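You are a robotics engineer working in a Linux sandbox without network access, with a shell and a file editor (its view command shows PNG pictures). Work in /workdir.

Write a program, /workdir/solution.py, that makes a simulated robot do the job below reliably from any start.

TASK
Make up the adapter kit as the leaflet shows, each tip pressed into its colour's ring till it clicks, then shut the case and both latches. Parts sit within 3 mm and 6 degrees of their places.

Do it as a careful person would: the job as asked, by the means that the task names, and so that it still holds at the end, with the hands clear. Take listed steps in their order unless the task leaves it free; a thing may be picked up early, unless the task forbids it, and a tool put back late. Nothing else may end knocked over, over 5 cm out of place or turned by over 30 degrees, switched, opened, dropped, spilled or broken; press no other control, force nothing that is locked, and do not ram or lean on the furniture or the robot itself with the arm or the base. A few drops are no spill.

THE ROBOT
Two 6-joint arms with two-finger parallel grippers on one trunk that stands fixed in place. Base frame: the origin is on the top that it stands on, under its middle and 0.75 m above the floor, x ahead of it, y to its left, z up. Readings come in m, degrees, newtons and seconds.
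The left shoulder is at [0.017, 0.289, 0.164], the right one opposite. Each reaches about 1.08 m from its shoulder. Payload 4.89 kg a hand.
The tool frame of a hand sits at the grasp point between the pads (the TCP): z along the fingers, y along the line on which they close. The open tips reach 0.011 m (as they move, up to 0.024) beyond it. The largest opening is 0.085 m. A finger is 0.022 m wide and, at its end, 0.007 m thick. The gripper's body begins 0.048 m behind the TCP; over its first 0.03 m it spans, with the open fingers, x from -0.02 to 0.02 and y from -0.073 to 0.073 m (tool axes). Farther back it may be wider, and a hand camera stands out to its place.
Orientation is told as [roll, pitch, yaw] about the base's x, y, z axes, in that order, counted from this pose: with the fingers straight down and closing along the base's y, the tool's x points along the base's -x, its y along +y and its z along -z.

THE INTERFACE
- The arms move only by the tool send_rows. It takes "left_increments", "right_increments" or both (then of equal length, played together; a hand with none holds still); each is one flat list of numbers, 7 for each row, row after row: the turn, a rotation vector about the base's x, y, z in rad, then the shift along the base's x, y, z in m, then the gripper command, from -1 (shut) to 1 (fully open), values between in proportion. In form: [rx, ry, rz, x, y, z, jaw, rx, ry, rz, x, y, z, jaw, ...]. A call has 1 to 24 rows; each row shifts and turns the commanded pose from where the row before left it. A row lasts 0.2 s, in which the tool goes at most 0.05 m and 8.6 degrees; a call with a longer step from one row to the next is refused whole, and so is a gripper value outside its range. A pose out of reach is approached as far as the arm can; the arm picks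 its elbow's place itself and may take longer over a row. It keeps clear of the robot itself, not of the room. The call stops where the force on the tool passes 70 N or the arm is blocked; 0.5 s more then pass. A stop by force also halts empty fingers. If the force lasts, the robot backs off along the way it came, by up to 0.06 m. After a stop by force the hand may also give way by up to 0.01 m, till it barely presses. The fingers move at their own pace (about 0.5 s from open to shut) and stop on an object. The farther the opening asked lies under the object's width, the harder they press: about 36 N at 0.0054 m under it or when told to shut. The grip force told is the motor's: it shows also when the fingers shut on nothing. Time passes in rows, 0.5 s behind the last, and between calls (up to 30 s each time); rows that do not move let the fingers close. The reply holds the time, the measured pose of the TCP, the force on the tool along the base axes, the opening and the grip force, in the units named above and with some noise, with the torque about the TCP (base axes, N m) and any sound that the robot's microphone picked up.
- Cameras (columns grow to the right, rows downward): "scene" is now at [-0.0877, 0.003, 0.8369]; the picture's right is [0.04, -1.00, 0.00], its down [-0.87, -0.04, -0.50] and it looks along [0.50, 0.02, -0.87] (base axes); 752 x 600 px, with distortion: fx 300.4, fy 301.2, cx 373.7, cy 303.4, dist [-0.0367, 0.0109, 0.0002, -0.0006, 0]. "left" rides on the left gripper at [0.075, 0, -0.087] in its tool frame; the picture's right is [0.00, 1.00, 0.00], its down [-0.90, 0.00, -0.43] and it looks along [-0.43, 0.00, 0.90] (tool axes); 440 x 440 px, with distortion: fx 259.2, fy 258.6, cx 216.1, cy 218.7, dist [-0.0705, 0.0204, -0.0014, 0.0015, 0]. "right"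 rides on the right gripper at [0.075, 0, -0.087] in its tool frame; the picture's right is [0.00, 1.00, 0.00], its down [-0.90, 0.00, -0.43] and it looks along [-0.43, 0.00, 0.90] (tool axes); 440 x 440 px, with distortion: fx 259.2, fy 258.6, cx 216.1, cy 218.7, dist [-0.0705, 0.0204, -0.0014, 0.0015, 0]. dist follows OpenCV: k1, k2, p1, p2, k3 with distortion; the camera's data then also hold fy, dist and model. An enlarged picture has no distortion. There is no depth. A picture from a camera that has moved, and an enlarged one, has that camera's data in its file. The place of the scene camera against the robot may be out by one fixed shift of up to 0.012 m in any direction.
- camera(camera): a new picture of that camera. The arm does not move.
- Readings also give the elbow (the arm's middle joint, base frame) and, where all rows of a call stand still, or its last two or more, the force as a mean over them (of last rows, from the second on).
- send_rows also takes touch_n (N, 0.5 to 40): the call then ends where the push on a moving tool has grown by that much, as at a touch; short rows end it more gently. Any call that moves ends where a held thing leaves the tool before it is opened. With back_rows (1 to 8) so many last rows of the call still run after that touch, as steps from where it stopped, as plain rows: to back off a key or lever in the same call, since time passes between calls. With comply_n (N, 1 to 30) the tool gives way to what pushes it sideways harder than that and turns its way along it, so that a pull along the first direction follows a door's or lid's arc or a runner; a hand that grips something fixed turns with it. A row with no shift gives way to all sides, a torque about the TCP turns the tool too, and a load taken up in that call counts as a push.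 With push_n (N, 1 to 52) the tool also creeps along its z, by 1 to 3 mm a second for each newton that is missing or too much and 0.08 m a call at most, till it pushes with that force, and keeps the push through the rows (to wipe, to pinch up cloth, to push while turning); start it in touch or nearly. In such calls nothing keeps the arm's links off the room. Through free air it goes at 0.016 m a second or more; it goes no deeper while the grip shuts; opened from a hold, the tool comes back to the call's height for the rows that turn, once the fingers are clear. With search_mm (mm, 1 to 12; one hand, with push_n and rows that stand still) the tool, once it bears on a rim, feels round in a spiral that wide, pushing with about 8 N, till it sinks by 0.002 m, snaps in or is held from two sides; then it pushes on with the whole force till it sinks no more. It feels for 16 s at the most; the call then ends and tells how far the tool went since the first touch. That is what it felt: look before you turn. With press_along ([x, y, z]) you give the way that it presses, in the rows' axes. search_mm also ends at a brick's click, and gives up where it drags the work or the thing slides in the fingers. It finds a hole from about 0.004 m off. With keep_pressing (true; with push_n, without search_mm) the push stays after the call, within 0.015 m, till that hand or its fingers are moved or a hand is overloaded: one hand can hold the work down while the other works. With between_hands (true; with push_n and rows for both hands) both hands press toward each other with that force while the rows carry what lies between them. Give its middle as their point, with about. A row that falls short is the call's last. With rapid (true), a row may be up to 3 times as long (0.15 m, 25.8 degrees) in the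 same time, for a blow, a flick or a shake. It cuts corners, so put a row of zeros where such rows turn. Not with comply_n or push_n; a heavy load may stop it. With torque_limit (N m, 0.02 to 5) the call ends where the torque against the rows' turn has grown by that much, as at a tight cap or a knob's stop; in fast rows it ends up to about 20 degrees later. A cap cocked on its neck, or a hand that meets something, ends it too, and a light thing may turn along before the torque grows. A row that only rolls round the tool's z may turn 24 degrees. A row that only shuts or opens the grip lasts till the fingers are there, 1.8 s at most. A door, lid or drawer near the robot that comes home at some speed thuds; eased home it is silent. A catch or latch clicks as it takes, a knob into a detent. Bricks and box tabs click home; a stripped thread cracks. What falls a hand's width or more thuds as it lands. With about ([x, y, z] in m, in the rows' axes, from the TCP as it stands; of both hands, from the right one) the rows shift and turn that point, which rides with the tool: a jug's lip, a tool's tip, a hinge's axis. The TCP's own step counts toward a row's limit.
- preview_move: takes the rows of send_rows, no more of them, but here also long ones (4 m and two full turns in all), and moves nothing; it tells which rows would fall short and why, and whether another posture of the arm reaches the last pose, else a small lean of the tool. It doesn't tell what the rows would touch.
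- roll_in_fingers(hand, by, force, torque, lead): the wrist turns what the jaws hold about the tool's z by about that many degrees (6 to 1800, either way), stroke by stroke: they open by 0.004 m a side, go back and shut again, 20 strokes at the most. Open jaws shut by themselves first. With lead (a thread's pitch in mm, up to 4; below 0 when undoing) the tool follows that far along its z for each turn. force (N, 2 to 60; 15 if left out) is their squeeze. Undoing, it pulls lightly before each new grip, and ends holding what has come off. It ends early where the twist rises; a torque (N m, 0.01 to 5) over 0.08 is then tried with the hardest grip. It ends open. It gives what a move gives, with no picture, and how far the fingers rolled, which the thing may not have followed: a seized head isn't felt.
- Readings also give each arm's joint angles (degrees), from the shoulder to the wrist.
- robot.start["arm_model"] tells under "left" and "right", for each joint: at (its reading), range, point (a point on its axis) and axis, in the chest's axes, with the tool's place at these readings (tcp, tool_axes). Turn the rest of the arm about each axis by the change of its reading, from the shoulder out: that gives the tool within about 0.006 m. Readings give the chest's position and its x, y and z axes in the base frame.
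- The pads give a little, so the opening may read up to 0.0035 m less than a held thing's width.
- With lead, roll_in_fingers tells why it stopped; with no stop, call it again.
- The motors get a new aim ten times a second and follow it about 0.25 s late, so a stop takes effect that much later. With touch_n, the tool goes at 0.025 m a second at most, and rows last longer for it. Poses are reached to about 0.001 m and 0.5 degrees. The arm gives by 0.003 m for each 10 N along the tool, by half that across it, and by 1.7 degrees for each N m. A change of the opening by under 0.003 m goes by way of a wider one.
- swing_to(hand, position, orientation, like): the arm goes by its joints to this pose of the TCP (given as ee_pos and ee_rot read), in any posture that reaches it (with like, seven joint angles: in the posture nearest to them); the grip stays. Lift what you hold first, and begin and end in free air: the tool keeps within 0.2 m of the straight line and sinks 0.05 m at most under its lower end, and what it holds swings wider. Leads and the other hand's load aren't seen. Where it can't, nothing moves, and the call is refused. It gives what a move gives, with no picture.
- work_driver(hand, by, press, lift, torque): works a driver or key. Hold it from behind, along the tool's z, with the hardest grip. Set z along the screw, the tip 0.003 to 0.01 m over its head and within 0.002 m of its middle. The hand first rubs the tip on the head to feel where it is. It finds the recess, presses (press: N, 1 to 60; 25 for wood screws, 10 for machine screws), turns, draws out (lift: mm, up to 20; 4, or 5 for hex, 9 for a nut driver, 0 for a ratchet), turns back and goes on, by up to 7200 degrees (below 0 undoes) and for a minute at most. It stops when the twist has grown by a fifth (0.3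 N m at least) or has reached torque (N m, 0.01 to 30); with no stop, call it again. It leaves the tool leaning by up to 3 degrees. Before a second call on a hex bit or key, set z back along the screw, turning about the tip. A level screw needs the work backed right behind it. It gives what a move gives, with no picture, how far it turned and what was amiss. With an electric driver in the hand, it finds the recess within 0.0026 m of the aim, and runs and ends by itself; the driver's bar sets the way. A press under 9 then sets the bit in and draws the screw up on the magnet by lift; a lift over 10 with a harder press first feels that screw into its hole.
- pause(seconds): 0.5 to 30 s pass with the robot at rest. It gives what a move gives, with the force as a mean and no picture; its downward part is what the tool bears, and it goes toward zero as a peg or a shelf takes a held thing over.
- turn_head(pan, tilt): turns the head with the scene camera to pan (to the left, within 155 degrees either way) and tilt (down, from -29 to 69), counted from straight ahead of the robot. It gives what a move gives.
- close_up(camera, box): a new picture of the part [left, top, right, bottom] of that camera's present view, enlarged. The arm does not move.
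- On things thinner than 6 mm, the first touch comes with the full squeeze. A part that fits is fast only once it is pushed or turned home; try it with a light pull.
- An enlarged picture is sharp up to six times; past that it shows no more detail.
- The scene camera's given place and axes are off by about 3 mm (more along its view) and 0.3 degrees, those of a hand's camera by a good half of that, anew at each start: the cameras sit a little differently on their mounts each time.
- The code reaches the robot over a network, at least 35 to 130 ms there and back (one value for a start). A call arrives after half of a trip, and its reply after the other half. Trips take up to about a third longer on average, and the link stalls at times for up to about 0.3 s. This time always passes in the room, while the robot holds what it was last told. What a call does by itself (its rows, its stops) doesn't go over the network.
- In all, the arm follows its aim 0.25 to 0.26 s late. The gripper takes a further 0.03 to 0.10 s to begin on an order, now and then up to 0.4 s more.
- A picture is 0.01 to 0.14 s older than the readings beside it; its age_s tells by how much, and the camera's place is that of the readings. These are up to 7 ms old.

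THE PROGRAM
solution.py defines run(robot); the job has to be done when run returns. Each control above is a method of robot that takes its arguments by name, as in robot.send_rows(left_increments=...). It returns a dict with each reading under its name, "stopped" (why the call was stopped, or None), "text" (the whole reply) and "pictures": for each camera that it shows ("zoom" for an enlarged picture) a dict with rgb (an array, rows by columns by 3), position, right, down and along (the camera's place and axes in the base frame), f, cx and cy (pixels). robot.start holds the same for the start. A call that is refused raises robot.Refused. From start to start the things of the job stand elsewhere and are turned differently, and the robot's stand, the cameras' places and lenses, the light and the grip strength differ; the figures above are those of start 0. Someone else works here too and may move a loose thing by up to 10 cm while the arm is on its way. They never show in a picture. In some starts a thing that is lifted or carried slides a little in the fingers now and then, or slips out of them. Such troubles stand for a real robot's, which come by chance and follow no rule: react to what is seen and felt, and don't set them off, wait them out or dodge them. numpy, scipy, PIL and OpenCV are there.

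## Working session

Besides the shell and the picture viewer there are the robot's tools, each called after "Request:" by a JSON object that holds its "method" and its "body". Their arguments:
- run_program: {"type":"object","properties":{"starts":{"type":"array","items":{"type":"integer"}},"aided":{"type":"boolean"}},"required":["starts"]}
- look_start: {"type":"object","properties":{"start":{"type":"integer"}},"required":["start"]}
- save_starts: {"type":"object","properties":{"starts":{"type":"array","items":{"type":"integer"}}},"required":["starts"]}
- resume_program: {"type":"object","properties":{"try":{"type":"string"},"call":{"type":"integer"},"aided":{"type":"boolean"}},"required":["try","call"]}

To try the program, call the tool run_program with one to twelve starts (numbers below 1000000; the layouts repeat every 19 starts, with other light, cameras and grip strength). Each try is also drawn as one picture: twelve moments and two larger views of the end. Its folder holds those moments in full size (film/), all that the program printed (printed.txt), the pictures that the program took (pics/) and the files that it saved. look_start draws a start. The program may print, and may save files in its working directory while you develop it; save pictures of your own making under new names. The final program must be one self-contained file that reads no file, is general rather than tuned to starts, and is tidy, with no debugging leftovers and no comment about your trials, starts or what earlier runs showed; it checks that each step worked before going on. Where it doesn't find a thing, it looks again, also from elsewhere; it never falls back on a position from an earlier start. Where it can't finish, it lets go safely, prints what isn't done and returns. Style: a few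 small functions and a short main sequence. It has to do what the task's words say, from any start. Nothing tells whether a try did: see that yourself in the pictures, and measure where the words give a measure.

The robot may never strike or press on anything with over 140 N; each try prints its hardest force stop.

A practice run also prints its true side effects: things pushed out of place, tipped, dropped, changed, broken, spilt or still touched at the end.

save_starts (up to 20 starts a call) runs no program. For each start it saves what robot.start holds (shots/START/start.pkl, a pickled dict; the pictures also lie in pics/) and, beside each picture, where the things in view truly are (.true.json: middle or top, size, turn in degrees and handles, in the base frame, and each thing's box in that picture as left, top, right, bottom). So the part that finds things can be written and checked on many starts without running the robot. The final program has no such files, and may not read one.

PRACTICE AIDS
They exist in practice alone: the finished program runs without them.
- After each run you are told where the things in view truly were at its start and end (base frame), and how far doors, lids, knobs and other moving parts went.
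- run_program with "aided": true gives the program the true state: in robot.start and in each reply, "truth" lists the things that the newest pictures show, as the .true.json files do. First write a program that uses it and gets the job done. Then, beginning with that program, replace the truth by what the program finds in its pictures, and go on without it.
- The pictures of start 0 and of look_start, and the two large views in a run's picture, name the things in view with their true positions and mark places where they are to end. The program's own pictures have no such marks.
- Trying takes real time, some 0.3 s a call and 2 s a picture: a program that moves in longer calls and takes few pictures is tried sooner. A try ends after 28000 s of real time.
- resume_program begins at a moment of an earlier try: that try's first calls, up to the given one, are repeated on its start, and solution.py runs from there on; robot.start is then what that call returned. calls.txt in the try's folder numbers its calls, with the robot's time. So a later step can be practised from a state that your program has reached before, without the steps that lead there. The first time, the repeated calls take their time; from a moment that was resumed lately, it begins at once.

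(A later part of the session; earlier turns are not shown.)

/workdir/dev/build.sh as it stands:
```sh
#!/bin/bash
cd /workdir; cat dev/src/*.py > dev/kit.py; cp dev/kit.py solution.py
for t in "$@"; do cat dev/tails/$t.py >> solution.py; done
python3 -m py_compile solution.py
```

```bash
cd /workdir/dev; cat src/70_steps.py
```

```text
# ---------------------------------------------------------------- packing

SLIDING = (0.0007, 0.0007, 0.003, 0.035, 0.035, 0.015)  # how a part may be off in the fingers, or in its seat


def take(world, name, plan):
    """Pick a part up."""
    arm, part, width = plan.arm, plan.pick.part, plan.grip.width
    tool, arm.jaw = part @ plan.grip.tool, plan.pick.opening
    world.failures.append(tool)  # till the hand has got there
    arm.travel(plan.pick.joints)
    world.failures.pop()
    if not world.shows(arm.shoot(around(name, part)), name, FLAT, 1.5):
        world.relocate(name)
        if name not in world.parts or not alike(name, world.parts[name], part, 1.5, 4):
            raise Trouble("the %s has moved" % name)
        arm.travel(plan.pick.joints)
    if arm.lower(tool, 3) < 2.5 * MM:
        arm.grip(0)
        if (0.3 if plan.grip.askew else 0.88) * width - 2 * MM < arm.opening < width + 2 * MM:
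            miss = change(np.eye(4), inverse(tool) @ arm.pose) * [1, 0, 1, 0, 1, 0]  # the pads set the rest right
            arm.held = Held(name, inverse(plan.grip.tool @ twist(miss)), arm.opening, plan.pick)
            del world.parts[name]
            world.clicked.discard(name)
            return arm.rise()
    world.failures.append(tool)
    arm.grip(plan.pick.opening)
    arm.rise()
    world.relocate(name)
    raise Trouble("the fingers did not get hold of the %s" % name)


def carry(arm, name, joints):
    """Take the held part to a posture."""
    if arm.holds():
        arm.travel(joints)
    if not arm.holds():
        raise Trouble("the %s has slipped out of the fingers" % name)


def let_go(world, arm, opening):
    world.parts[arm.held.name], arm.held = arm.pose @ arm.held.pose, None
    arm.grip(opening)
    arm.rise()


def set_down(world, arm, name, way):
    """Set the held part down outside the case."""
    carry(arm, name, way.joints)
    arm.lower(way.part @ inverse(arm.held.pose), 2.5, slow=10, beyond=3)
    let_go(world, arm, way.opening)
    world.relocate(name)


def put_back(world):
    """Return whatever a hand still holds to where it was taken."""
    for arm in world.arms:
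        if arm.holds():
            set_down(world, arm, arm.held.name, arm.held.source)


def in_hand(arm, name, view):
    """See how the held part sits in the fingers, where it may have slid."""
    if not arm.holds(0.85):
        raise Trouble("the %s has shifted in the fingers" % name)
    held = arm.pose @ arm.held.pose
    poses = [held] + [refine(SHAPES[name], shift(z=slide * MM) @ held, [view], SLIDING, (2, 1.3, 0.8, 0.6))[0]
                      for slide in range(-9, 7, 3)]
    score, seen = max(((rate(name, pose, [view], []) / (1 + 60 * gap(pose, held)[0]), pose) for pose in poses),
                      key=lambda option: option[0])
    if score > 0.28 * TYPICAL[kind(name)] and not alike(name, seen, held, 2, 2.5):
        arm.held = arm.held._replace(pose=inverse(arm.pose) @ seen)


def line_up(world, arm, name, way):
    """Bring the held part over its seat, and see that the case is still where it was."""
    place = inverse(world.case) @ way.part
    carry(arm, name, way.joints)
    held = arm.pose @ arm.held.pose
    view = arm.shoot(np.vstack([world.ring_points(), around(name, held)]))
    case, (share,) = refine(RING_ROW, world.case, [view], FLAT, covers=world.boxes() + SHAPES[name].boxes(held))
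    if share < 0.4 or gap(case @ place, way.part)[0] > 1.2 * MM:
        world.measure_case()
        if gap(world.case @ place, way.part)[0] > 8 * MM:
            raise Trouble("the case has moved")
        carry(arm, name, way.joints)
        view = arm.shoot(around(name, arm.pose @ arm.held.pose))
    in_hand(arm, name, view)


def press_in(arm, name, goal):
    """Lower the held part into its pocket, or press it into its ring. True if it went home."""
    def home():
        return arm.holds() and ("snap" in arm.heard if name in TIPS else arm.pose[2, 3] < goal[2, 3] + 4 * MM)

    arm.heard = ""
    height = arm.lower(goal, 10 if name in TIPS else 6, slow=14, beyond=3)
    if arm.holds(0.85) and not home() and height < 16 * MM:  # it stands on the rim
        arm.play([arm.aim], push_n=10, search_mm=3, press_along=[0, 0, -1])
        arm.aim = arm.pose
    return home()


def seat_part(world, arm, name, way):
    """Put the held part in its place in the case."""
    place = inverse(world.case) @ way.part
    for _ in range(2):
        line_up(world, arm, name, way._replace(part=world.case @ place))
        goal = world.case @ place @ inverse(arm.held.pose)
        if press_in(arm, name, goal):
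            let_go(world, arm, way.opening)
            world.parts[name] = world.case @ place
            world.clicked.add(name)
            return check(world, name, arm.shoot(around(name, world.parts[name])))
        arm.rise()
    world.failures.append(goal)
    raise Trouble("the %s does not go in" % name)


def check(world, name, view):
    """Look closer at a part, unless the view shows it in its place."""
    if not world.shows(view, name, SLIDING, 2.5):
        world.measure_case()
        world.relocate(name)


def move_part(world, names):
    """Make the next move toward packing one of these parts."""
    def cost():
        return min(choose(world, name)[0].cost for name in names)

    name, plan, seats = next_move(world, names)
    if plan.cost > 20 and tip_lid(world, names, cost):
        return
    if plan.arm:
        take(world, name, plan)
        (seat_part if seats else set_down)(world, plan.arm, name, plan.put)
    elif not push_case(world, cost):
        raise Trouble("there is no way to get at: " + ", ".join(names))


def pack(world, names):
    """Pack the parts of one step of the leaflet. Gives up once the same trouble has come up four times."""
    troubles = collections.Counter()
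    for _ in range(10 + 4 * len(names)):
        todo = [name for name in names if name not in world.packed]
        if not todo or 4 in troubles.values():
            break
        try:
            put_back(world)
            if all(name in world.parts for name in todo):
                move_part(world, todo)
            else:
                world.find_again(todo)
        except Trouble as trouble:
            print(trouble)
            troubles[str(trouble)] += 1
        world.daring = 0
    if not set(names) <= set(world.packed):
        raise Trouble("a step of the leaflet cannot be finished")


# ---------------------------------------------------------------- working the case

Stroke = collections.namedtuple("Stroke", "cost arm poses joints")


def plan_stroke(world, paths, facing=90):
    """The best way to lead shut fingertips along one of these paths, given in mm in the frame of the case."""
    choice, boxes = Stroke(np.inf, None, None, None), world.boxes()
    for arm, (rank, path), flip in itertools.product(world.arms, enumerate(paths), (0, 180)):
        poses = [world.case @ shift(*np.multiply(point, MM)) @ shift(z=fingertip(0)) @ turn("z", facing + flip) @ DOWN
                 for point in path]
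        joints = [arm_joints(arm.side, T) for T in [above(poses[0])] + poses]
        hand = np.vstack([apply(above(poses[0], height), gripper_skin(0)) for height in (0, 0.02, 0.04)])
        if all(q is not None for q in joints) and np.ptp(joints, axis=0)[5] < 120 and distances(hand, boxes).min() > MM:
            slack = min(arm.slack(q, arm.other(parked=True), boxes) for q in joints)
            cost = (effort(joints[0], arm.joints) / 20 + rank + 1000 * max(0.03 - slack, 0)
                    + 100 * max(0.01 - world.from_clutter(hand).min(), 0))
            choice = min(choice, Stroke(cost, arm, poses, joints[0]), key=lambda stroke: stroke.cost)
    return choice


def begin(stroke):
    """Bring the shut fingers to the start of a stroke."""
    if not stroke.arm:
        raise Trouble("the case is out of reach")
    stroke.arm.jaw = 0
    stroke.arm.travel(stroke.joints)
    if stroke.arm.lower(stroke.poses[0], 3) > 3 * MM:
        stroke.arm.rise()
        raise Trouble("something is in the fingers' way")
    return stroke.arm, stroke.poses


def push_case(world, cost):
    """Push the case a little way off, if that makes the given cost a finite one. True if it was pushed."""
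    case, options = world.case, []
    loose = [b for name, pose in world.parts.items() if name not in world.packed for b in SHAPES[name].boxes(pose)]
    for angle, start in ((0, (-164, 75)), (180, (164, 75)), (90, (0, -52)), (270, (0, 191))):
        way = turn("z", angle)[:3, 0]
        stroke = plan_stroke(world, [[np.r_[start, 7] + k * way for k in range(0, 39, 2)]], angle)
        world.move_case(case @ shift(*0.03 * way))
        shell = skin(sum(case_boxes(world.case, world.lid), []), 0.01)
        clear = distances(shell, loose + stand_boxes(*world.stands)).min() > 0 < world.from_clutter(shell * [1, 1, 0.1]).min()
        if stroke.arm and clear and np.linalg.norm(world.pushed + way) < 1.5:
            options.append((cost(), angle, way, stroke))
        world.move_case(case)
    if not options or min(options)[0] == np.inf:
        return False
    _, _, way, stroke = min(options)
    arm, poses = begin(stroke)
    world.pushed += way
    arm.play(poses + poses[-2:-6:-1], touch_n=15)
    arm.rise()
    world.move_case(case @ shift(*0.03 * way))
    world.look_over()
    return True


def swing_lid(world, goal):
    """Tip the lid forward from behind, and ease it down to this angle. True if it got there."""
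    path = []
    for angle in [world.lid] + [angle for angle in range(100, 9, -6) if goal <= angle < world.lid]:
        c, s = np.cos(np.radians(angle)), np.sin(np.radians(angle))
        out, up = (180, 75) if angle == world.lid else (180, 55) if angle > 45 else (170, 44 + 11 * s)
        path.append((166.5 - out * c + up * s, 22 + out * s + up * c))
    end = path[-1] if goal else (0, LID_TOP)
    arm, poses = begin(plan_stroke(world, [[(x, y, z) for y, z in path + [end]] for x in (0, -50, 50, -100, 100)]))
    if arm.play(poses[1:-1]) and (goal or abs(arm.lower(poses[-1], 8, beyond=3)) < 2 * MM):
        world.lid = goal
    arm.rise()
    return world.lid == goal


def tip_lid(world, names, cost):
    """Tip the lid forward a little, if it overhangs one of these parts and is much in the way. True if tipped."""
    now, options = world.lid, [(20, None)]
    if distances(np.array([world.parts[name][:3, 3] for name in names]), case_boxes(world.case, now)[1]).min() < 0.1:
        for world.lid in [angle for angle in (88, 70) if angle < now]:
            options.append((cost() + (now - world.lid) / 8, world.lid))
    world.lid, (_, goal) = now, min(options, key=lambda option: option[0])
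    if goal and swing_lid(world, goal):
        world.measure_case()
    return bool(goal)


def shut_latch(world, x):
    """Swing a latch up with the fingertips, and push it home. True if it clicks."""
    angles = np.radians(np.arange(80, 19, -5))
    arc = np.c_[np.full(13, x), -48.5 - 30.5 * np.sin(angles), 3.2 + 24.4 * (np.cos(angles) - 0.17)]
    path = np.vstack([arc[0] - [0, 4.5, 0], arc, arc[-1] + np.outer(range(1, 9), [0, 1.5, 0])])
    paths = [path + [aside, 0, 0] for aside in (0, -10, 10)]
    if not plan_stroke(world, paths).arm:
        push_case(world, lambda: plan_stroke(world, paths).cost)
    arm, poses = begin(plan_stroke(world, paths))
    arm.heard = ""
    for part in [poses[1:-8]] + [[pose] for pose in poses[-8:]]:
        if "click" not in arm.heard:
            arm.play(part)
    arm.line(shift(*-0.008 * world.case[:3, 1]) @ arm.aim)
    arm.rise()
    return "click" in arm.heard


def insist(world, what, step, *details):
    """Try a step up to three times, with a new look at the case after each failure."""
    for _ in range(3):
        try:
            if step(world, *details):
                return world.shut.append(what)
        except Trouble as trouble:
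            print(trouble)
        world.look_over()
    raise Trouble("the %s does not shut" % what)


def withdraw(world):
    """Leave the hands empty and clear of the table."""
    for step in [lambda: put_back(world)] + [arm.park for arm in world.arms]:
        try:
            step()
        except Trouble as trouble:
            print(trouble)


def run(robot):
    world = World(robot)
    try:
        world.look_over()
        world.calibrate()
        world.survey(ORDER)
        for names in LEAFLET:
            pack(world, names)
        insist(world, "lid", swing_lid, 0)
        for latch, x in LATCHES.items():
            insist(world, latch, shut_latch, x)
    except Trouble as trouble:
        print(trouble)
        print("Not done:", ", ".join(job for job in (*ORDER, "lid", *LATCHES) if job not in world.packed + world.shut))
    withdraw(world)
```

```bash
cd /workdir/dev; cat src/40_motion.py src/50_world.py
```

```text
# ---------------------------------------------------------------- moving the arms

class Arm:
    def __init__(self, robot, side, world):
        self.robot, self.side, self.world = robot, side, world
        self.read(robot.start)
        self.aim, self.jaw, self.held, self.heard = self.pose, self.opening, None, ""
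        self.camera = Camera(robot, side)
        self.camera.offset = self.camera.whole.eye - apply(self.pose, LENS)
        self.lens = inverse(self.pose) @ shift(*-self.camera.offset) @ self.camera.whole.pose

    def read(self, reply):
        self.pose = shift(*reply[self.side + "_ee_pos"])
        self.pose[:3, :3] = Rotation.from_euler("xyz", reply[self.side + "_ee_rot"], degrees=True).as_matrix()
        self.pose = self.pose @ DOWN
        self.opening, self.force = reply[self.side + "_opening"], np.array(reply[self.side + "_wrist_force"])
        joints = arm_joints(self.side, self.pose, slack=12)
        self.joints = self.joints if joints is None else joints

    def play(self, poses, **options):
        """Go through the poses, one row each; False if the arm did not get to the last."""
        for first in range(0, len(poses), 24):
            part = poses[first:first + 24]
            steps = [change(a, b) for a, b in zip([self.aim] + part, part)]
            rows = [float(x) for v in steps for x in (*v[3:], *v[:3], np.clip(self.jaw / 0.0425 - 1, -1, 1))]
            reply = self.robot.send_rows(**{self.side + "_increments": rows}, **options)
            self.read(reply)
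            self.heard += "".join(line for line in reply["text"].splitlines() if "heard" in line)
            if reply["stopped"] or "out of reach" in reply["text"] or gap(self.pose, part[-1])[0] > 15 * MM:
                self.aim = self.pose
                if "left the tool" in str(reply["stopped"]) and not options:  # no reason to stay half way
                    self.holds()
                    return self.play(poses[np.argmin([np.dot(gap(self.pose, T), (160, 1)) for T in poses]):])
                return False
            self.aim = changed(part[-1], 0.3 * np.any(steps) * change(part[-1], self.pose))  # most of a miss is chance
        return True

    def line(self, goal, step=0.04, **options):
        distance, angle = gap(self.aim, goal)
        count = int(max(distance / step, angle / 8)) + 1
        way = change(self.aim, goal)
        return self.play([changed(self.aim, way * (k + 1) / count) for k in range(count)], **options)

    def lower(self, goal, force, slow=8, beyond=0):
        """Come down on the goal, slowly for the last mm, till something is touched. Returns the height left."""
        self.line(above(goal, 0.035))
        heights = np.r_[np.arange(30, slow, -5), np.linspace(slow, -beyond, int((slow + beyond) / 1.5) + 1)]
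        self.play([above(goal, height * MM) for height in heights], touch_n=force)
        return self.pose[2, 3] - goal[2, 3]

    def rise(self):
        self.line(above(self.aim), step=0.02)

    def grip(self, opening):
        self.jaw = opening
        self.play([self.aim])

    def holds(self, share=0):
        """Whether the fingers hold a part, with at least this share of the width by which they took it."""
        if self.held and self.opening < 2 * MM:
            self.world.lost[self.held.name], self.held = self.pose, None
        return bool(self.held) and self.opening > share * self.held.width

    def load(self):
        """Spheres for the fingertips and for what they hold, in the tool's frame."""
        ends = beads([0, -self.jaw / 2, 0.01], [0, self.jaw / 2, 0.01], 0.018)
        if not self.held:
            return ends
        points = apply(self.held.pose, skin(SHAPES[self.held.name].bounds, 0.03))
        return np.vstack([ends, np.c_[points, np.full(len(points), 0.004)]])

    def slack(self, joints, other, boxes, load=None):
        """How much more room than it needs the arm has in this posture; with a load, also its gripper."""
        T, upper, fore, wrist, gripper = arm_spheres(self.side, joints)
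        hand = np.vstack([wrist, gripper])
        free = np.vstack([fore, wrist] if load is None else [fore, hand, carried(T, load)])
        every = np.vstack([upper, fore, hand])
        return min(min(spacing(hand, upper) - 0.036, spacing(every, other) - 0.038) + min(self.world.daring, 0.012),
                   spacing(every, TRUNK) - 0.012,
                   (self.world.room(free[:, :3], boxes) - free[:, 3]).min() - 0.015,
                   (distances(upper[-16:, :3], boxes) - upper[-16:, 3]).min() - 0.02)

    def other(self, parked=False):
        """Spheres for the other arm."""
        arm = next(a for a in self.world.arms if a is not self)
        return np.vstack(arm_spheres(arm.side, PARKED if parked else arm.joints)[1:])

    def between(self, a, b):
        """Postures from a to b that are one row apart."""
        poses = [arm_frames(self.side, q)[0] for q in np.linspace(a, b, 9)]
        widest = max(max(d / 0.044, angle / 7.6) for d, angle in map(gap, poses, poses[1:]))
        return list(np.linspace(a, b, int(8 * widest) + 2)[1:])

    def route(self, goal):
        """The shortest clear way to the goal posture, by way of raised ones if need be."""
        around = self.other(), self.world.boxes(), self.load()
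        raised = [arm_joints(self.side, shift(-near, 0, rise) @ arm_frames(self.side, q)[0] @ shift(z=-back))
                  for q in (self.joints, goal) for near, rise, back in DETOURS]
        stops = [self.joints, goal, PARKED, np.r_[PARKED[:5], goal[5]]] + [q for q in raised if q is not None]
        ends = [min(self.slack(q, *around) - 0.002, 0) for q in stops[:2]] + [0] * len(stops)

        @functools.lru_cache(None)
        def spare(i, j):
            return min(self.slack(q, *around) for q in self.between(stops[i], stops[j])) - min(ends[i], ends[j])

        ways = [(0, *middle, 1) for n in range(4) for middle in itertools.permutations(range(2, len(stops)), n)]
        ways.sort(key=lambda way: sum(effort(stops[i], stops[j]) for i, j in zip(way, way[1:])))
        for least, way in itertools.product((0, -0.012), ways):
            if all(spare(i, j) >= least for i, j in zip(way, way[1:])):
                return [q for i, j in zip(way, way[1:]) for q in self.between(stops[i], stops[j])]
        raise Trouble("no clear way for the %s arm" % self.side)

    def travel(self, goal):
        """Go to a posture through free air, with the other arm out of the way."""
        for arm in self.world.arms:
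            if arm is not self and goal is not PARKED:
                arm.park()
        care = {"touch_n": 8} if self.world.daring > 0.012 or self.world.bumped else {}
        if not self.play([arm_frames(self.side, q)[0] for q in self.route(goal)], **care):
            self.world.bumped = True
            raise Trouble("the %s arm was stopped on its way" % self.side)

    def park(self):
        if effort(self.joints, PARKED) > 5:
            self.travel(PARKED)

    def shoot(self, points):
        covers = [(self.pose @ frame, half + MM) for frame, half in finger_boxes(self.opening)]
        return self.camera.shoot(self.pose @ self.lens, points, covers)

    def viewpoint(self, points, earlier=(), away=0.1):
        """The cost and posture of a good look at the points, from another side than the earlier views."""
        middle, other, boxes, options = points.mean(0), self.other(parked=True), self.world.boxes(), []
        tall = [b for b in boxes if b[0][2, 3] > 0.06]
        around = [b for b in boxes if distances(middle[None], [b])[0] > 0.005]
        for yaw, (pitch, roll), more in itertools.product(range(0, 360, 30), LEANS, (0, 0.06, 0.14)):
            T = shift(*middle) @ turn("z", yaw) @ turn("y", pitch) @ turn("x", roll) @ DOWN @ shift(z=-away - more)
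            joints, eye = arm_joints(self.side, T), (T @ self.lens)[:3, 3]
            if joints is not None:
                apart = min([angle_between(eye - middle, view.eye - middle) for view in earlier], default=90)
                steep = angle_between(eye - middle, [0, 0, 1])
                cost = effort(self.joints, joints) + 12 * max(38 - apart, 0) + 1500 * more + 4 * max(steep - 30, 0)
                options.append((cost, joints, eye))
        choice = np.inf, None
        for cost, joints, eye in sorted(options, key=lambda o: o[0]):
            if cost < choice[0] and not hidden(eye, middle[None], tall)[0]:
                slack = self.slack(joints, other, boxes, self.load())
                cost += 6000 * max(0.015 - slack, 0) + 300 * hidden(eye, middle[None] + [0, 0, 0.005], around)[0]
                cost += 1500 * hidden(eye, points, tall).mean()
                if slack > 0 and cost < choice[0]:
                    choice = cost, joints
        return choice


HOVER = 0.06
DETOURS = [(0, 0.05, 0), (0, 0.12, 0), (0, 0.25, 0), (0.07, 0.08, 0), (0, 0.03, 0.1)]
LEANS = [(0, 0), (20, 0), (-15, 0), (0, 22), (0, -22), (42, 0), (20, 35), (20, -35), (-32, 0), (60, 0)]


def above(tool, height=HOVER):
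    """The pose from which the open fingers come down around a part."""
    up = np.array([0, 0, 1]) - tool[2, 1] * tool[:3, 1]
    return shift(*height * up / np.linalg.norm(up)) @ tool


def effort(a, b):
    return np.linalg.norm((a - b) * [1.5, 1.5, 1.2, 0.7, 0.7, 0.4])


# ---------------------------------------------------------------- what is where

class World:
    """What is known of the table and of the things on it."""

    def __init__(self, robot):
        self.arms, self.camera = [Arm(robot, side, self) for side in SIDES], Camera(robot, "scene")
        self.parts, self.clicked, self.shut, self.stands, self.lid = {}, set(), [], [], 108
        self.case, self.scene, self.clutter, self.end, self.pushed = None, None, None, None, np.zeros(3)
        self.first_sight, self.novel = None, 0.4  # the table as it was at first, and where it differs now
        self.lost, self.bumped = {}, False  # where parts were last seen; whether an arm has run into something
        self.failures, self.daring = [], 0  # tool poses that did not work; how much of the safety margins to give up

    @property
    def packed(self):
        return [name for name, pose in self.parts.items()
                if alike(name, pose, self.case @ seat(name), 2.5, 5) and (name in self.clicked or name not in TIPS)]

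    def boxes(self, without=None):
        """Everything on the table but the clutter and what the hands hold; also where unseen parts might be."""
        if self.case is None:
            return [box((100, 750), (-700, 700), (0, 215))]
        lower, lid = case_boxes(self.case, self.lid)
        parts = [b for name, pose in self.parts.items() if name != without for b in SHAPES[name].boxes(pose)]
        return lower + lid + stand_boxes(*self.stands) + parts

    def missing(self):
        return [name for name in ORDER if name not in self.parts and all(
            not arm.held or arm.held.name != name for arm in self.arms)]

    def from_clutter(self, points):
        """Clutter stands within its outline in the scene picture, and cannot reach out of that."""
        if self.clutter is None:
            return np.ones(len(points))
        foot, sight = self.clutter.at(points * [1, 1, 0]), self.clutter.at(points) * (0.8 - points[:, 2:])
        return np.maximum.reduce([foot, sight, points[:, 2:] - np.array([0.08, 0.3])]).min(1) + self.daring

    def room(self, points, boxes):
        """How far each point is from the table, its ends, its clutter, these boxes and parts not yet found."""
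        x, y, z = points.T
        return np.minimum.reduce([distances(points, boxes), self.from_clutter(points),
                                  z - 0.045 * bool(self.missing()), 0.72 - x, 0.72 - abs(y)])

    def look(self, points, earlier=(), arms=None, away=0.1):
        """A hand camera's view of the points, from another side than the earlier views."""
        (_, joints), arm = min(((arm.viewpoint(points, earlier, away), arm) for arm in arms or self.arms),
                               key=lambda option: option[0][0])
        if joints is None:
            raise Trouble("no place to look from")
        arm.travel(joints)
        return arm.shoot(points)

    def ring_points(self):
        return apply(self.case, prism(rectangle(275, 50), FOAM, FOAM) * MM)

    def look_over(self):
        """Take in the whole table with the scene camera."""
        for arm in self.arms:
            arm.park()
        view = overview(self.camera)
        if self.scene:
            view.pose, view.white, self.novel = self.scene.pose, self.scene.white, novelty(view, self.first_sight)
            case, share = find_case(view) if self.lid else find_shut_case(view, self.case)
            if share > 0.3 and np.greater(gap(case, self.case), (3 * MM, 1)).any():
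                self.move_case(case)
        else:
            self.case, share = find_case(view)
            if share < 0.3:
                raise Trouble("the case is not to be seen")
            view.white, self.first_sight = foam_colour(view, self.case), view.smoothed(2)
        self.scene, self.end = view, blank(view)
        self.map_table()

    def move_case(self, case):
        for name in self.packed:
            self.parts[name] = case @ inverse(self.case) @ self.parts[name]
        self.case = case

    def measure_case(self):
        """Find the case again, which may have been moved."""
        for _ in range(2):
            views = []
            for _ in range(2):
                views.append(self.look(self.ring_points(), views, away=0.13))
            start, _ = find_case(views[0], heading(self.case) + np.arange(-12, 13, 3))
            case, shares = refine(RING_ROW, start, views, FLAT, covers=self.boxes())
            if min(shares) > 0.4:
                return self.move_case(case)
            self.look_over()
        raise Trouble("the case is not to be seen")

    def map_table(self):
        self.stands = find_stands(self.scene, self.case, self.lid)
        self.clutter = find_clutter(self.scene, self.boxes())
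        self.scene.forget()

    def calibrate(self):
        """Measure on the row of rings how the cameras truly sit."""
        rough, points = self.case, apply(self.case, prism(rectangle(280, 90), FOAM, FOAM) * MM)
        for arm in self.arms:
            views = []
            for count in range(1, 8):
                views.append(self.look(points, views, [arm], 0.15))
                case, error, good = find_mounting(views, self.case) if count > 2 else (None, None, [])
                if len(good) > 2:
                    break
            else:
                raise Trouble("the %s camera does not find the rings" % arm.side)
            arm.camera.error, self.case = error, case
            arm.camera.white = np.mean([foam_colour(view, pose) for view, pose in good], axis=0)
        seen = self.scene.pose = shift(*change(rough, self.case)[:3]) @ self.scene.pose
        v, _ = fit(RING_ROW, [self.scene], lambda u: [seen @ inverse(seen @ twist(u)) @ self.case],
                   (0.008,) * 3 + (0.005,) * 3, (3, 2, 1.3, 1))
        self.scene.pose = seen @ twist(v)
        self.map_table()

    def free(self, view, name, dismissed):
        """For each pixel, how ready one is to believe that it shows this part."""
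        size = view.rgb.shape[1::-1]
        ground = view.at_height(np.dstack(np.meshgrid(*[np.linspace(0, n - 1, n // 5) for n in size])), 0)
        apart = self.clutter.sample(self.clutter.project(ground))[..., 0] + 0.045 * (name in ("brick", "lead"))
        free = ramp(apart, 0, 0.005) * ramp(ground[..., 1], 0.56, 0.52) * ramp(ground[..., 1] - self.end, 0, 0.01)
        free = cv2.resize(np.float32(free), size)
        lower, lid = case_boxes(self.case, self.lid)
        busy = corners(lower) + [apply(self.stands[1], TRAY.points)] * (name in (*HEADS, "white"))
        free *= np.where(silhouette(view, busy, 3 * MM), self.novel if view is self.scene else 0.4, 1)
        parts = [apply(pose, piece) for other, pose in self.parts.items() for piece in SHAPES[other].pieces]
        ring = [apply(self.case, RING_ROW.pieces[list(TIPS).index(name)])] if name in TIPS else []
        robot = [ball(s[:3], s[3] + 0.012) for s in FEET]
        free[silhouette(view, corners(lid + view.covers) + parts + ring + robot + dismissed, 1.5 * MM)] = 0
        return free

    def inspect(self, name, near, wide=False):
        """Look closely at what may be this part or one like it, or else all around. Returns the fit, if it is one."""
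        names = [head for head in HEADS if head == name or head not in self.packed] if name in HEADS else [name]
        views, typical = [], TYPICAL[kind(name)]
        for count in range(1, 6):
            try:
                views.append(self.look(around(name, near, 0.055 if wide else 0.013), views))
            except Trouble as trouble:
                return print(trouble)
            if count > 1:
                found, lead = recognise(names, views, near, self.boxes(without=name), wide)
                if wide and found.score > 0.55 * typical:
                    return self.inspect(name, found.pose)
                if found.score > max(1.04 - 0.08 * count, 0.7) * typical and lead > 0.1 - 0.02 * count:
                    return found
                if found.score > 0.45 * typical and not wide:
                    near = found.pose
                elif count > 2 or found.score < 0.1 * typical:
                    return None

    def shows(self, view, name, spread, within):
        """Whether the view shows the part within so many mm of where it is believed to be."""
        covers = self.boxes(without=name)
        pose, _ = refine(SHAPES[name], self.parts[name], [view], spread, covers=covers)
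        return rate(name, pose, [view], covers) > 0.45 * TYPICAL[kind(name)] and alike(name, pose, self.parts[name], within, 5)

    def relocate(self, name):
        """Measure anew where a part is, or count it as missing."""
        found = self.inspect(name, self.parts[name])
        self.lost[name] = self.parts.pop(name)
        if found:
            self.parts[found.name] = found.pose

    def sweep(self, points):
        """Views from the hand cameras that between them show these points, as far as they can be shown."""
        _, lid = case_boxes(self.case, self.lid)
        while len(points):
            apart = np.linalg.norm(points - points[0], axis=1)
            try:
                view = self.look(np.vstack([points[apart < 0.13], ball(points[0], 0.04)]), away=0.16)
                points = points[(apart > 0.03) & (hidden(view.eye, points, lid) | ~view.inside(view.project(points), 20))]
                yield view
            except Trouble:
                points = points[apart > 0.03]

    def searches(self):
        """Views to search in, each with the least score that is worth a closer look."""
        yield self.scene, 0.35
        grid = np.mgrid[0.13:0.52:0.02, -0.49:0.5:0.02, 0.02:0.03:1].reshape(3, -1).T
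        lower, lid = case_boxes(self.case, self.lid)
        grid = grid[(self.from_clutter(grid) > 0) & (distances(grid, lower + lid) > 0.008)]
        grid = grid[(np.linalg.norm(grid[:, None] - FEET[:, :3], axis=2) > FEET[:, 3] + 0.01).all(1)]
        for points, least in ((grid[hidden(self.scene.eye, grid, lid)], 0.42), (grid, 0.25)):
            yield from ((view, least) for view in self.sweep(points))
            yield self.scene, 0.14

    def survey(self, wanted):
        """Search for the parts whose places are not known, till the wanted ones are found."""
        rejected = collections.defaultdict(list)
        for view, least in self.searches() if set(wanted) - set(self.parts) else []:
            for name in self.missing():
                dismissed = rejected[name if name in TIPS else kind(name)]
                for _ in range(5 if name in HEADS else 2):
                    score, near = spot(view, name, self.free(view, name, dismissed))
                    if score < least:
                        break
                    found = self.inspect(name, near)
                    if not found or found.name in self.parts:
                        dismissed.append(ball(near[:3, 3], np.ptp(SHAPES[name].points[:, 1]) / 2 + 0.006))
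                    if found:
                        self.parts[found.name] = found.pose
                    if name in self.parts:
                        break
            if set(wanted) <= set(self.parts):
                break
        self.clutter = find_clutter(self.scene, self.boxes())
        self.scene.forget()

    def find_again(self, names):
        """Search for parts that have gone: where they were lost, all over the table, and in their own seats."""
        self.look_over()
        for name in set(self.missing()) & set(self.lost):
            found = self.inspect(name, shift(*self.lost[name][:2, 3], 0.025), wide=True)
            if found:
                self.parts[found.name] = found.pose
        self.survey(names)
        for name in set(names) - set(self.parts):
            self.parts[name] = self.case @ seat(name)
            self.relocate(name)
        if set(names) - set(self.parts):
            raise Trouble("not to be seen: " + ", ".join(name for name in names if name not in self.parts))
```

```bash
cd /workdir/dev; cat src/60_plan.py; cat tails/full.py tails/calm.py tails/drop.py tails/dbg.py
```

```text
# ---------------------------------------------------------------- choosing how to hold a part

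Grip = collections.namedtuple("Grip", "cost tool width askew")  # the tool's pose in the part's frame
Way = collections.namedtuple("Way", "cost part opening joints")  # the part's pose, turned to suit the grip
Plan = collections.namedtuple("Plan", "cost arm grip pick put")
Held = collections.namedtuple("Held", "name pose width source")  # the part's pose in the tool's frame
NO_PLAN = Plan(np.inf, None, None, None, None)
TAKING, LEAVING = (0.007, 0.004, 0.0025), (0.004, 0.002)  # how far each open finger may stand off the part
PITCHES = (0, 10, 20, 30, 45, 60, 75, 90, 105, 125, 145)


def askew(name, grip, pivot, axis, angle):
    """The grip turned about a point so that the pads no longer lie flat on the part, which may then follow them."""
    tool = shift(*pivot) @ twist(np.r_[0, 0, 0, axis * np.radians(angle)]) @ shift(*-pivot) @ grip.tool
    x, y, z = apply(inverse(tool), surface(name)).T
    between = np.flatnonzero((abs(x) < 10.5 * MM) & (z < fingertip(grip.width) - 2.3 * MM))
    contacts = between[np.argsort(y[between])][[0, -1]] if len(between) else [0, 0]
    if np.ptp(apply(inverse(grip.tool), surface(name)[contacts])[:, 1]) > grip.width - 1.2 * MM:  # both on its flanks
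        width = np.ptp(y[contacts]).round(3)
        tool = tool @ shift(0, y[contacts].mean(), fingertip(grip.width) - fingertip(width))
        yield Grip(grip.cost + 5 + abs(angle) / 5, tool, width, True)


@functools.lru_cache(None)
def surface(name):
    """Points all over a part's body, or all over a tip."""
    pieces = SHAPES[name].pieces[:2 if name in TIPS else 1]
    edges = [piece[ConvexHull(piece).simplices[:, ends]] for piece in pieces for ends in ([0, 1], [1, 2])]
    points = np.vstack([np.linspace(*edge, int(np.linalg.norm(edge[1] - edge[0]) / 0.002) + 2) for edge in np.vstack(edges)])
    return np.unique(points.round(3), axis=0)


@functools.lru_cache(None)
def grips(name):
    """The ways to hold a part. The smaller and the more off its middle the pads' contact is, the more it costs."""
    shape, found = SHAPES[name], []
    for side in [np.eye(4), turn("x", 90) if name in TIPS else turn("z", 90)]:
        points = apply(inverse(side), shape.points if name in TIPS else shape.pieces[0]) / MM
        near, far = points[:, 1].min(), points[:, 1].max()
        if np.ptp(apply(inverse(side), shape.points)[:, 1]) > 0.06:
            continue
        faces = [points[abs(points[:, 1] - y) < 0.25][:, ::2] for y in (near, far)]
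        low, high = np.max([f.min(0) for f in faces], axis=0), np.min([f.max(0) for f in faces], axis=0)
        face = np.stack(np.meshgrid(*[np.linspace(a, b, int(b - a) + 2) for a, b in zip(low, high)]), -1).reshape(-1, 2)
        reaches = (np.ptp(points[:, 0]) / 2 - 1.6, -5, 2.5 if name in TIPS else 1, 7, 11, 17)
        depths = FOAM + 1.8 - seat(name)[2, 3] / MM + np.arange(-10.5, 15, 3.5)
        signs, width, lengthwise = (-1, 1), round(far - near, 1) * MM, side[2, 2] < 0.5
        if name in TIPS:
            depths, signs = ((-4.4,), signs) if lengthwise else (depths, (1,))
        for pitch, sign, reach, depth in itertools.product(PITCHES, signs, reaches, depths):
            along, across = np.array([[sign * np.sin(np.radians(pitch)), -np.cos(np.radians(pitch))],
                                      [sign * np.cos(np.radians(pitch)), np.sin(np.radians(pitch))]])
            end = np.array([(low[0] + high[0]) / 2 + sign * (reach - 11 * abs(across[0])), depth + 11 * across[1]])
            bites = np.min([11 - abs((face - end) @ across), (end - face) @ along, 37 - (end - face) @ along], axis=0)
            if bites.max() > 2.4:
                touched = face[bites > 0]
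                spread, (lever, level) = np.sqrt(touched.var(0).sum()), touched.mean(0)
                cost = (4 / bites.max()) ** 2 + (4 / spread) ** 2 + (lever / (spread + 3)) ** 2
                tool = side @ shift(end[0] * MM, (near + far) / 2 * MM, end[1] * MM) @ turn("y", -sign * pitch)
                grip = Grip(cost, tool @ shift(z=fingertip(width)) @ DOWN, width, False)
                pivot = apply(side, np.array([lever, (near + far) / 2, level]) * MM)
                if name not in TIPS:
                    turns = [(grip.tool[:3, 0], angle) for angle in (10, 20) if pitch <= 45]
                elif lengthwise:
                    turns = [(grip.tool[:3, 2], angle) for angle in (12, 25, 40) if pitch <= 30]
                else:
                    turns = [(np.eye(3)[0], angle) for angle in (12, 25, 40) if pitch > 30 and reach < 5]
                found += [grip] + [g for axis, angle in turns for s in (-1, 1) for g in askew(name, grip, pivot, axis, s * angle)]
    return [grip._replace(tool=grip.tool @ turn("z", flip)) for grip in found if grip.cost < 25 for flip in (0, 180)]


@functools.lru_cache(None)
def gripper_skin(opening):
    fingers = finger_boxes(opening)
    return np.vstack([skin(fingers[:2] + fingers[3:5], 4 * MM), skin(fingers[2::3], 7 * MM), skin(palm_boxes(opening), 0.013)])


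@functools.lru_cache(None)
def pad_ends(opening):
    return np.array([[x, s * (opening / 2 + y), fingertip(opening), 1] for x in (-0.011, 0.011) for y in (0, 0.0075) for s in (-1, 1)])


def tightness(world, tool, opening, boxes):
    """A cost that grows as the gripper comes near to things; infinite if it would touch one."""
    points = apply(tool, gripper_skin(opening))
    gaps = np.r_[separations(points, boxes + [BOTTOM]).min(1), world.from_clutter(points).min() - 2 * MM]
    return np.sum((2.2 * MM / gaps) ** 2) if gaps.min() > 0.8 * MM else np.inf


class Access:
    """The ways in which the hands can have their grips on a part at some pose."""

    def __init__(self, world, name, pose, margins):
        self.world, self.name, self.margins, self.boxes = world, name, margins, world.boxes(without=name)
        self.near = [b for b, d in zip(self.boxes, separations(pose[None, :3, 3], self.boxes)) if d < 0.19]
        if name in TIPS:
            pose = shift(*pose[:3, 3]) @ turn("z", np.degrees(np.arctan2(pose[1, 2], pose[0, 2]))) @ turn(
                "y", angle_between(pose[:3, 2], [0, 0, 1])) if pose[2, 2] < 0.9999 else pose
        self.poses = np.array([pose @ T for T in spins(name)])
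        tools = np.float32(self.poses[None, :, :3]) @ np.float32([grip.tool for grip in grips(name)])[:, None]
        tilts = np.degrees(np.arccos(-tools[..., 2, 2].clip(-1, 1)))
        cants = np.degrees(np.arcsin(abs(tools[..., 2, 1]).clip(0, 1)))
        possible = (tilts < 73) & (cants < 63) & [[margins is TAKING or not grip.askew] for grip in grips(name)]
        ends = np.float32([pad_ends(grip.width) for grip in grips(name)])[np.nonzero(possible)[0]]
        ends = (ends @ tools[possible].transpose(0, 2, 1)).reshape(-1, 3)
        possible[possible] = distances(ends, self.near + [BOTTOM]).reshape(-1, 8).min(1) > 0.8 * MM
        self.leaning = np.where(possible, (tilts / 55) ** 2 + (cants / 40) ** 2, np.inf)
        for tool in world.failures:
            if gap(tool, pose)[0] < 0.05:
                self.leaning += 10 * (abs((tools[..., 1:3] * tool[:3, 1:3]).sum(2)).min(2) > 0.97)
        self.rooms, self.ways = {}, {}

    def fingers(self, tool, width, part):
        """The cost of the room for the gripper, and the best opening."""
        if tightness(self.world, tool, width, self.near) == np.inf:
            return np.inf, None
        boxes = self.near + SHAPES[self.name].boxes(part)[:1]
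        openings = [width + 2 * margin for margin in self.margins]
        cost, opening = min((tightness(self.world, tool, opening, boxes), opening) for opening in openings)
        clear = cost < np.inf and all(tightness(self.world, above(tool, height), opening, self.near) < np.inf
                                      for height in (0.012, 0.03, HOVER))
        return (cost if clear else np.inf), opening

    def way(self, k, arm):
        """The cheapest way for this arm to have grip number k on the part."""
        if (k, arm) in self.ways:
            return self.ways[k, arm]
        grip, other, options, choice = grips(self.name)[k], arm.other(parked=True), [], Way(np.inf, None, None, None)
        for spin in np.flatnonzero(self.leaning[k] < np.inf):
            tool = self.poses[spin] @ grip.tool
            low, high = arm_joints(arm.side, tool), arm_joints(arm.side, above(tool))
            if low is not None and high is not None:
                options.append((self.leaning[k, spin] + effort(high, PARKED) / 250, spin, tool, low, high))
        for cost, spin, tool, low, high in sorted(options):
            slack = min(arm.slack(q, other, self.boxes) for q in (low, high)) if cost + 0.8 < choice.cost else 0
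            if slack > 0:
                if (k, spin) not in self.rooms:
                    self.rooms[k, spin] = self.fingers(tool, grip.width, self.poses[spin])
                room, opening = self.rooms[k, spin]
                if cost + room + ramp(slack, 0.02, 0) < choice.cost:
                    choice = Way(cost + room + ramp(slack, 0.02, 0), self.poses[spin], opening, high)
        self.ways[k, arm] = choice
        return choice


def transfer(source, goal, limit=30):
    """The cheapest plan to take the part from one access to the other."""
    options, choice = grips(source.name), NO_PLAN._replace(cost=limit)
    bounds = np.array([grip.cost for grip in options]) + source.leaning.min(1) + goal.leaning.min(1)
    for k, arm in itertools.product(np.argsort(bounds), source.world.arms):
        if bounds[k] + 3 > choice.cost:
            break
        pick = source.way(k, arm)
        if options[k].cost + pick.cost + 1 < choice.cost:
            cost = options[k].cost + pick.cost + goal.way(k, arm).cost
            if cost < choice.cost:
                choice = Plan(cost, arm, options[k], pick, goal.way(k, arm))
    return choice if choice.arm else NO_PLAN


def stages(world, name):
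    """Places on the board to set a part down on and take it anew: for each, its attitude and the poses there."""
    board, pose = world.stands[0], world.parts[name]
    others = [b for other, at in world.parts.items() if other != name for b in SHAPES[other].boxes(at)]
    places = apply(board, np.array([[x, y, 16] for x in (-60, -20, 20, 60) for y in (-47.5, 17, 57)]) * MM)
    room = distances(places, others + sum(case_boxes(world.case, world.lid), []))
    rating = np.minimum(room, world.from_clutter(places)).clip(None, 0.08)
    places = places[np.argsort(0.1 * np.linalg.norm(places - [0.3, -0.1, 0], axis=1) - rating)[:3]]
    attitudes = [turn("y", 90) if name in TIPS and pose[2, 2] < 0.9 else np.eye(4)]
    if name not in (*TIPS, "car plug") and pose[2, 2] < 0.7:
        sides = [turn(axis, angle) for axis in ("xy" if name in HEADS else "x") for angle in (-90, 90)]
        attitudes.append(max(sides, key=lambda side: side[2, :3] @ pose[2, :3]))
    for halfway, attitude in enumerate(attitudes):
        rest = shift(z=-apply(attitude, SHAPES[name].points)[:, 2].min()) @ attitude
        for place in places:
            yield halfway, [shift(*place) @ turn("z", yaw) @ rest for yaw in range(0, 360, 45)]


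def choose(world, name, aside=False):
    """The plan for a part's next move, and whether that leads to its seat."""
    source = Access(world, name, world.parts[name], TAKING)
    goal = Access(world, name, world.case @ seat(name), LEAVING)
    direct, staged = NO_PLAN if aside else transfer(source, goal, 40), NO_PLAN
    for halfway, poses in stages(world, name):
        for pose in poses:
            if min(direct.cost, staged.cost) > 13:
                stage = Access(world, name, pose, TAKING)
                plan = transfer(source, stage, min(staged.cost - 3, 45))
                rest = min(transfer(stage, goal, 15).cost, 25 if halfway else np.inf) if plan.arm else np.inf
                staged = plan._replace(cost=plan.cost + rest) if plan.cost + rest < staged.cost else staged
        if min(direct.cost, staged.cost) < 30:
            break
    return (direct, True) if direct.cost < staged.cost + 3 else (staged, False)


def next_move(world, names):
    """Choose a move toward packing one of these parts: its own, a daring one, or that of a part in its way."""
    boxes = [b for name in names for b in SHAPES[name].boxes(world.parts[name])]
    neighbours = [name for name, pose in world.parts.items()
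                  if name not in names + world.packed and distances(pose[None, :3, 3], boxes)[0] < 0.045]
    options = [(penalty + 4 * rank, name, daring) for rank, name in enumerate(names)
               for penalty, daring in ((0, 0), (12, 0.012), (20, 0.022))] + [(26, name, 0) for name in neighbours]
    choice = np.inf, None, 0, NO_PLAN, False
    for penalty, name, world.daring in sorted(options):
        if penalty + 8 < choice[0]:
            plan, seats = choose(world, name, aside=name in neighbours)
            choice = min(choice, (penalty + plan.cost, name, world.daring, plan, seats), key=lambda option: option[0])
    _, name, world.daring, plan, seats = choice
    return name, plan, seats

TRACE=['recognise','World.inspect','World.look_over','World.measure_case','World.survey','World.find_again','Arm.lower','choose','next_move','push_case','tip_lid','take','set_down','press_in','seat_part','carry','in_hand','swing_lid','shut_latch','pack','find_shut_case']
import sys as _sys
def _truth(name,pose):
    t=R.truth.get(name)
    if not t or len(R.calls)-t['call']>1: return ''
    if name=='case': return f"truth-belief {np.round((np.array(t['centre'])-apply(pose,[0,0.062,0]))[:2]*1000,1).tolist()} yaw {t.get('yaw')}/{heading(pose):.1f}"
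    pts=SHAPES[name].points; c=apply(pose,(pts.min(0)+pts.max(0))/2)
    return f"truth-belief {np.round((np.array(t['centre'])-c)*1000,1).tolist()} tilt {t.get('tilt')}/{angle_between(pose[:3,2],[0,0,1]):.0f} yaw {t.get('yaw')}/{heading(pose):.0f}"
_refine,_rate=refine,rate
def refine(shape,pose,*a,**k):
    r=_refine(shape,pose,*a,**k); who=_sys._getframe(1).f_code.co_name
    if who in ('shows','line_up','measure_case'):
        v=change(pose,r[0]); name=next((n for n in SHAPES if SHAPES[n] is shape),'case')
        say('    fit',who,name,np.round(v[:3]*1000,1).tolist(),np.round(np.degrees(v[3:]),1).tolist(),np.round(r[1],2).tolist(),_truth(name,pose))
    return r
def rate(name,pose,*a):
    r=_rate(name,pose,*a)
    if _sys._getframe(1).f_code.co_name in ('shows','line_up'): say('    rate',name,round(r,2))
    return r
_play=Arm.play
def play(s,poses,**k):
    r=_play(s,poses,**k)
    if k or not r: say('    play',s.side[0],len(poses),k,r,'miss',np.round(change(poses[-1],s.pose)[:3]*1000,1).tolist(),'F',s.force.tolist(),'open',s.opening)
    return r
Arm.play=play
_inspect=World.inspect
def inspect(s,name,near,**k):
    r=_inspect(s,name,near,**k)
    if r: say('    found',r.name,round(r.score,2),_truth(r.name,r.pose))
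    return r
World.inspect=inspect
_in_hand=in_hand
def in_hand(arm,name,view):
    before=arm.pose@arm.held.pose; _in_hand(arm,name,view); after=arm.pose@arm.held.pose
    say('    hand',name,np.round(change(before,after)[:3]*1000,1).tolist(),_truth(name,after))

SEED=0
DROPS=[[0.6415, 0.088, 0.2571], [0.5531, 0.0925, 0.274], [0.5562, 0.0727, 0.3281]]

_dropping=dict(done=set(),now=None,rng=None)
_take2,_pack2,_play2=take,pack,Arm.play
def take(world,name,plan):
    _take2(world,name,plan); D=_dropping
    key=R.start['left_ee_pos']
    if not any(np.allclose(key,k,atol=0.002) for k in DROPS): return
    D['rng']=D['rng'] or np.random.default_rng(int(abs(key[0])*1e4+abs(R.start['right_wrist_force'][0])*10)+SEED)
    D['now']=None
    if name not in D['done'] and D['rng'].random()<(0.4 if name in TIPS and name!='white' else 0.7):
        D['done'].add(name); D['now']='lower' if D['rng'].random()<0.3 else 'travel'
def play(s,poses,**k):
    D=_dropping
    if s.held and len(poses)>3 and D['now']==('lower' if 'touch_n' in k else 'travel'):
        i=int(D['rng'].uniform(0,4) if D['now']=='lower' else D['rng'].uniform(0.3,1)*(len(poses)-3)); D['now']=None
        say('DROP',s.held.name,P(poses[i+1]@s.held.pose)); send=s.robot.send_rows; count=[0]; wide=min(s.opening+0.012,0.085)/0.0425-1
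        def sr(**kk):
            key=s.side+'_increments'; rows=np.reshape(kk[key],(-1,7)); n=count[0]+np.arange(len(rows)); count[0]+=len(rows)
            rows[(n>=i)&(n<i+3),6]=wide; kk[key]=rows.ravel().tolist(); return send(**kk)
        s.robot.send_rows=sr
        try: r=_play2(s,poses,**k)
        finally: del s.robot.send_rows
        name=s.held.name; _play2(s,[s.aim]*3)
        if not s.holds(): s.world.lost[name]=poses[min(i+2,len(poses)-1)]
        return r
    return _play2(s,poses,**k)
Arm.play=play
def pack(world,names):
    for n in range(3):
        try: return _pack2(world,names)
        except Trouble as e:
            say('GIVEUP',[m for m in names if m not in world.packed]); return


# ---- development harness
import pickle, time, traceback, sys
NAME={'white power brick':'brick','tied white lead':'lead','black car plug':'car plug','round pin mains head':'EU','three pin mains head':'UK','flat pin mains head':'US','slant pin mains head':'AU','kit case':'case',**{c+' barrel tip':c for c in TIPS}}
class Rec:
    def __init__(s,r): s.r=r; s.calls=[]; s.start=r.start; s.Refused=r.Refused; s.truth={}; s.t=0; s.note(r.start)
    def note(s,reply):
        s.t=reply.get('time',s.t)
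        for t in reply.get('truth') or []: s.truth[NAME.get(t['name'],t['name'])]=dict(t,call=len(s.calls))
    def __getattr__(s,n):
        def f(**k):
            reply=getattr(s.r,n)(**k); s.note(reply)
            c=dict(reply); c['pictures']={a:dict(p,rgb=cv2.imencode('.png',p['rgb'])[1]) for a,p in (reply.get('pictures') or {}).items()}
            s.calls.append((n,k,c))
            if reply.get('stopped') or 'heard' in reply['text']: say('   ',n,{a:b for a,b in k.items() if 'incr' not in a},'stopped:',str(reply.get('stopped')).split(';')[0][:90],[l for l in reply['text'].splitlines() if 'heard' in l])
            return reply
        return f
LINES=[]; R=None; W=[]
def say(*a):
    LINES.append(f"{len(R.calls):4d} {R.t:4.0f} "+' '.join(str(x) for x in a))
    if type(R.r).__name__=='Fake': print(LINES[-1])
    else: open('log.txt','a').write(LINES[-1]+'\n')
def P(T): return f"[{' '.join('%.1f'%(1000*x) for x in T[:3,3])} y{heading(T):.0f} t{angle_between(T[:3,2],[0,0,1]):.0f}]"
def show(x):
    if isinstance(x,np.ndarray): return P(x) if x.shape==(4,4) else np.round(x,3).tolist() if x.size<8 else '..'
    if isinstance(x,float): return round(x,3)
    if isinstance(x,Plan): return x.arm and f'Plan({x.arm.side} {x.grip.cost:.1f}+{x.pick.cost:.1f}+{x.put.cost:.1f} p{angle_between(x.grip.tool[:3,2],[0,0,-1]):.0f} w{x.grip.width*1000:.0f} o{x.pick.opening*1000:.0f})'
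    if isinstance(x,Way): return '_'
    if isinstance(x,(list,tuple)): return "("+",".join(str(show(y)) for y in x)+")" if len(x)<5 else '..'
    if isinstance(x,Arm): return x.side
    return x if isinstance(x,(str,int,bool,type(None))) else '_'
def traced(f,label):
    def g(*a,**k):
        t=time.process_time()
        try: r=f(*a,**k)
        except Trouble as e: say(label,show(a),'TROUBLE',e); raise
        t=time.process_time()-t
        say(label,show(a),'->',show(r),f'{t:.0f}s' if t>3 else ''); return r
    return g
for n in TRACE:
    if '.' in n: c,m=n.split('.'); setattr(globals()[c],m,traced(getattr(globals()[c],m),m))
    else: globals()[n]=traced(globals()[n],n)
_init=World.__init__
def init(s,*a): W.append(s); _init(s,*a)
World.__init__=init
_run=run
def run(robot):
    global R
    R=Rec(robot); t0=time.time(); c0=time.process_time()
    try: _run(R)
    finally:
        print('real',round(time.time()-t0),'cpu',round(time.process_time()-c0),'calls',len(R.calls),'troubles',sum('TROUBLE' in l for l in LINES))
        if type(robot).__name__!='Fake':
            open('log.txt','w').write('\n'.join(LINES)+'\n'); pickle.dump((dict(R.start),R.calls),open('tape.pkl','wb'))
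```

```bash
cd /workdir/dev; export OMP_NUM_THREADS=1; ./build.sh full calm drop dbg; cat replay.py; ls ../runs | tail -15; df -h /workdir | tail -1
```

```text
"python3 replay.py RUN [own]: replays a recorded run offline with the present solution.py (or the run's own)"
import sys,pickle,glob,cv2,numpy as np
class Diverged(BaseException): pass
class Fake:
    offline=1
    class Refused(Exception): pass
    def __init__(s,run,tol=2e-3,until=None): s.start,s.calls=pickle.load(open(glob.glob(f'/workdir/runs/{run}/**/tape.pkl',recursive=True)[0],'rb')); s.k=0; s.tol=tol; s.until=until
    def __getattr__(s,n):
        def f(**k):
            if s.k>=len(s.calls) or s.k==s.until: raise Diverged('end of tape')
            m,a,r=s.calls[s.k]; s.k+=1
            if m!=n or set(a)!=set(k) or any('incr' in x and np.abs(np.reshape(a[x],(-1,7))[:,:6].sum(0)-np.reshape(k[x],(-1,7))[:,:6].sum(0)).max()>s.tol for x in a): raise Diverged(f'call {s.k}: {m} vs {n}')
            r=dict(r); r['pictures']={c:dict(p,rgb=cv2.imdecode(p['rgb'],1)) for c,p in r['pictures'].items()}; return r
        return f
def load(run,own=True):
    g={'__name__':'sol'}; p=f'/workdir/runs/{run}/solution.py' if own else '/workdir/solution.py'; exec(compile(open(p).read(),p,'exec'),g); return g
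def go(g,run,quiet=False,**k):
    if quiet: g['say']=lambda *a:None
    try: g['run'](Fake(run,**k))
    except Diverged as e: print('stop:',e)
    return g['W'][-1]
if __name__=='__main__': go(load(sys.argv[1],len(sys.argv)>2),sys.argv[1])
031_start7
031_start9
032_start0
032_start1
032_start11
032_start21
032_start22
032_start25
032_start27
032_start29
032_start33
032_start36
032_start37
032_start9
off
/dev/vda        252G  4.3G   77G   6% /
```

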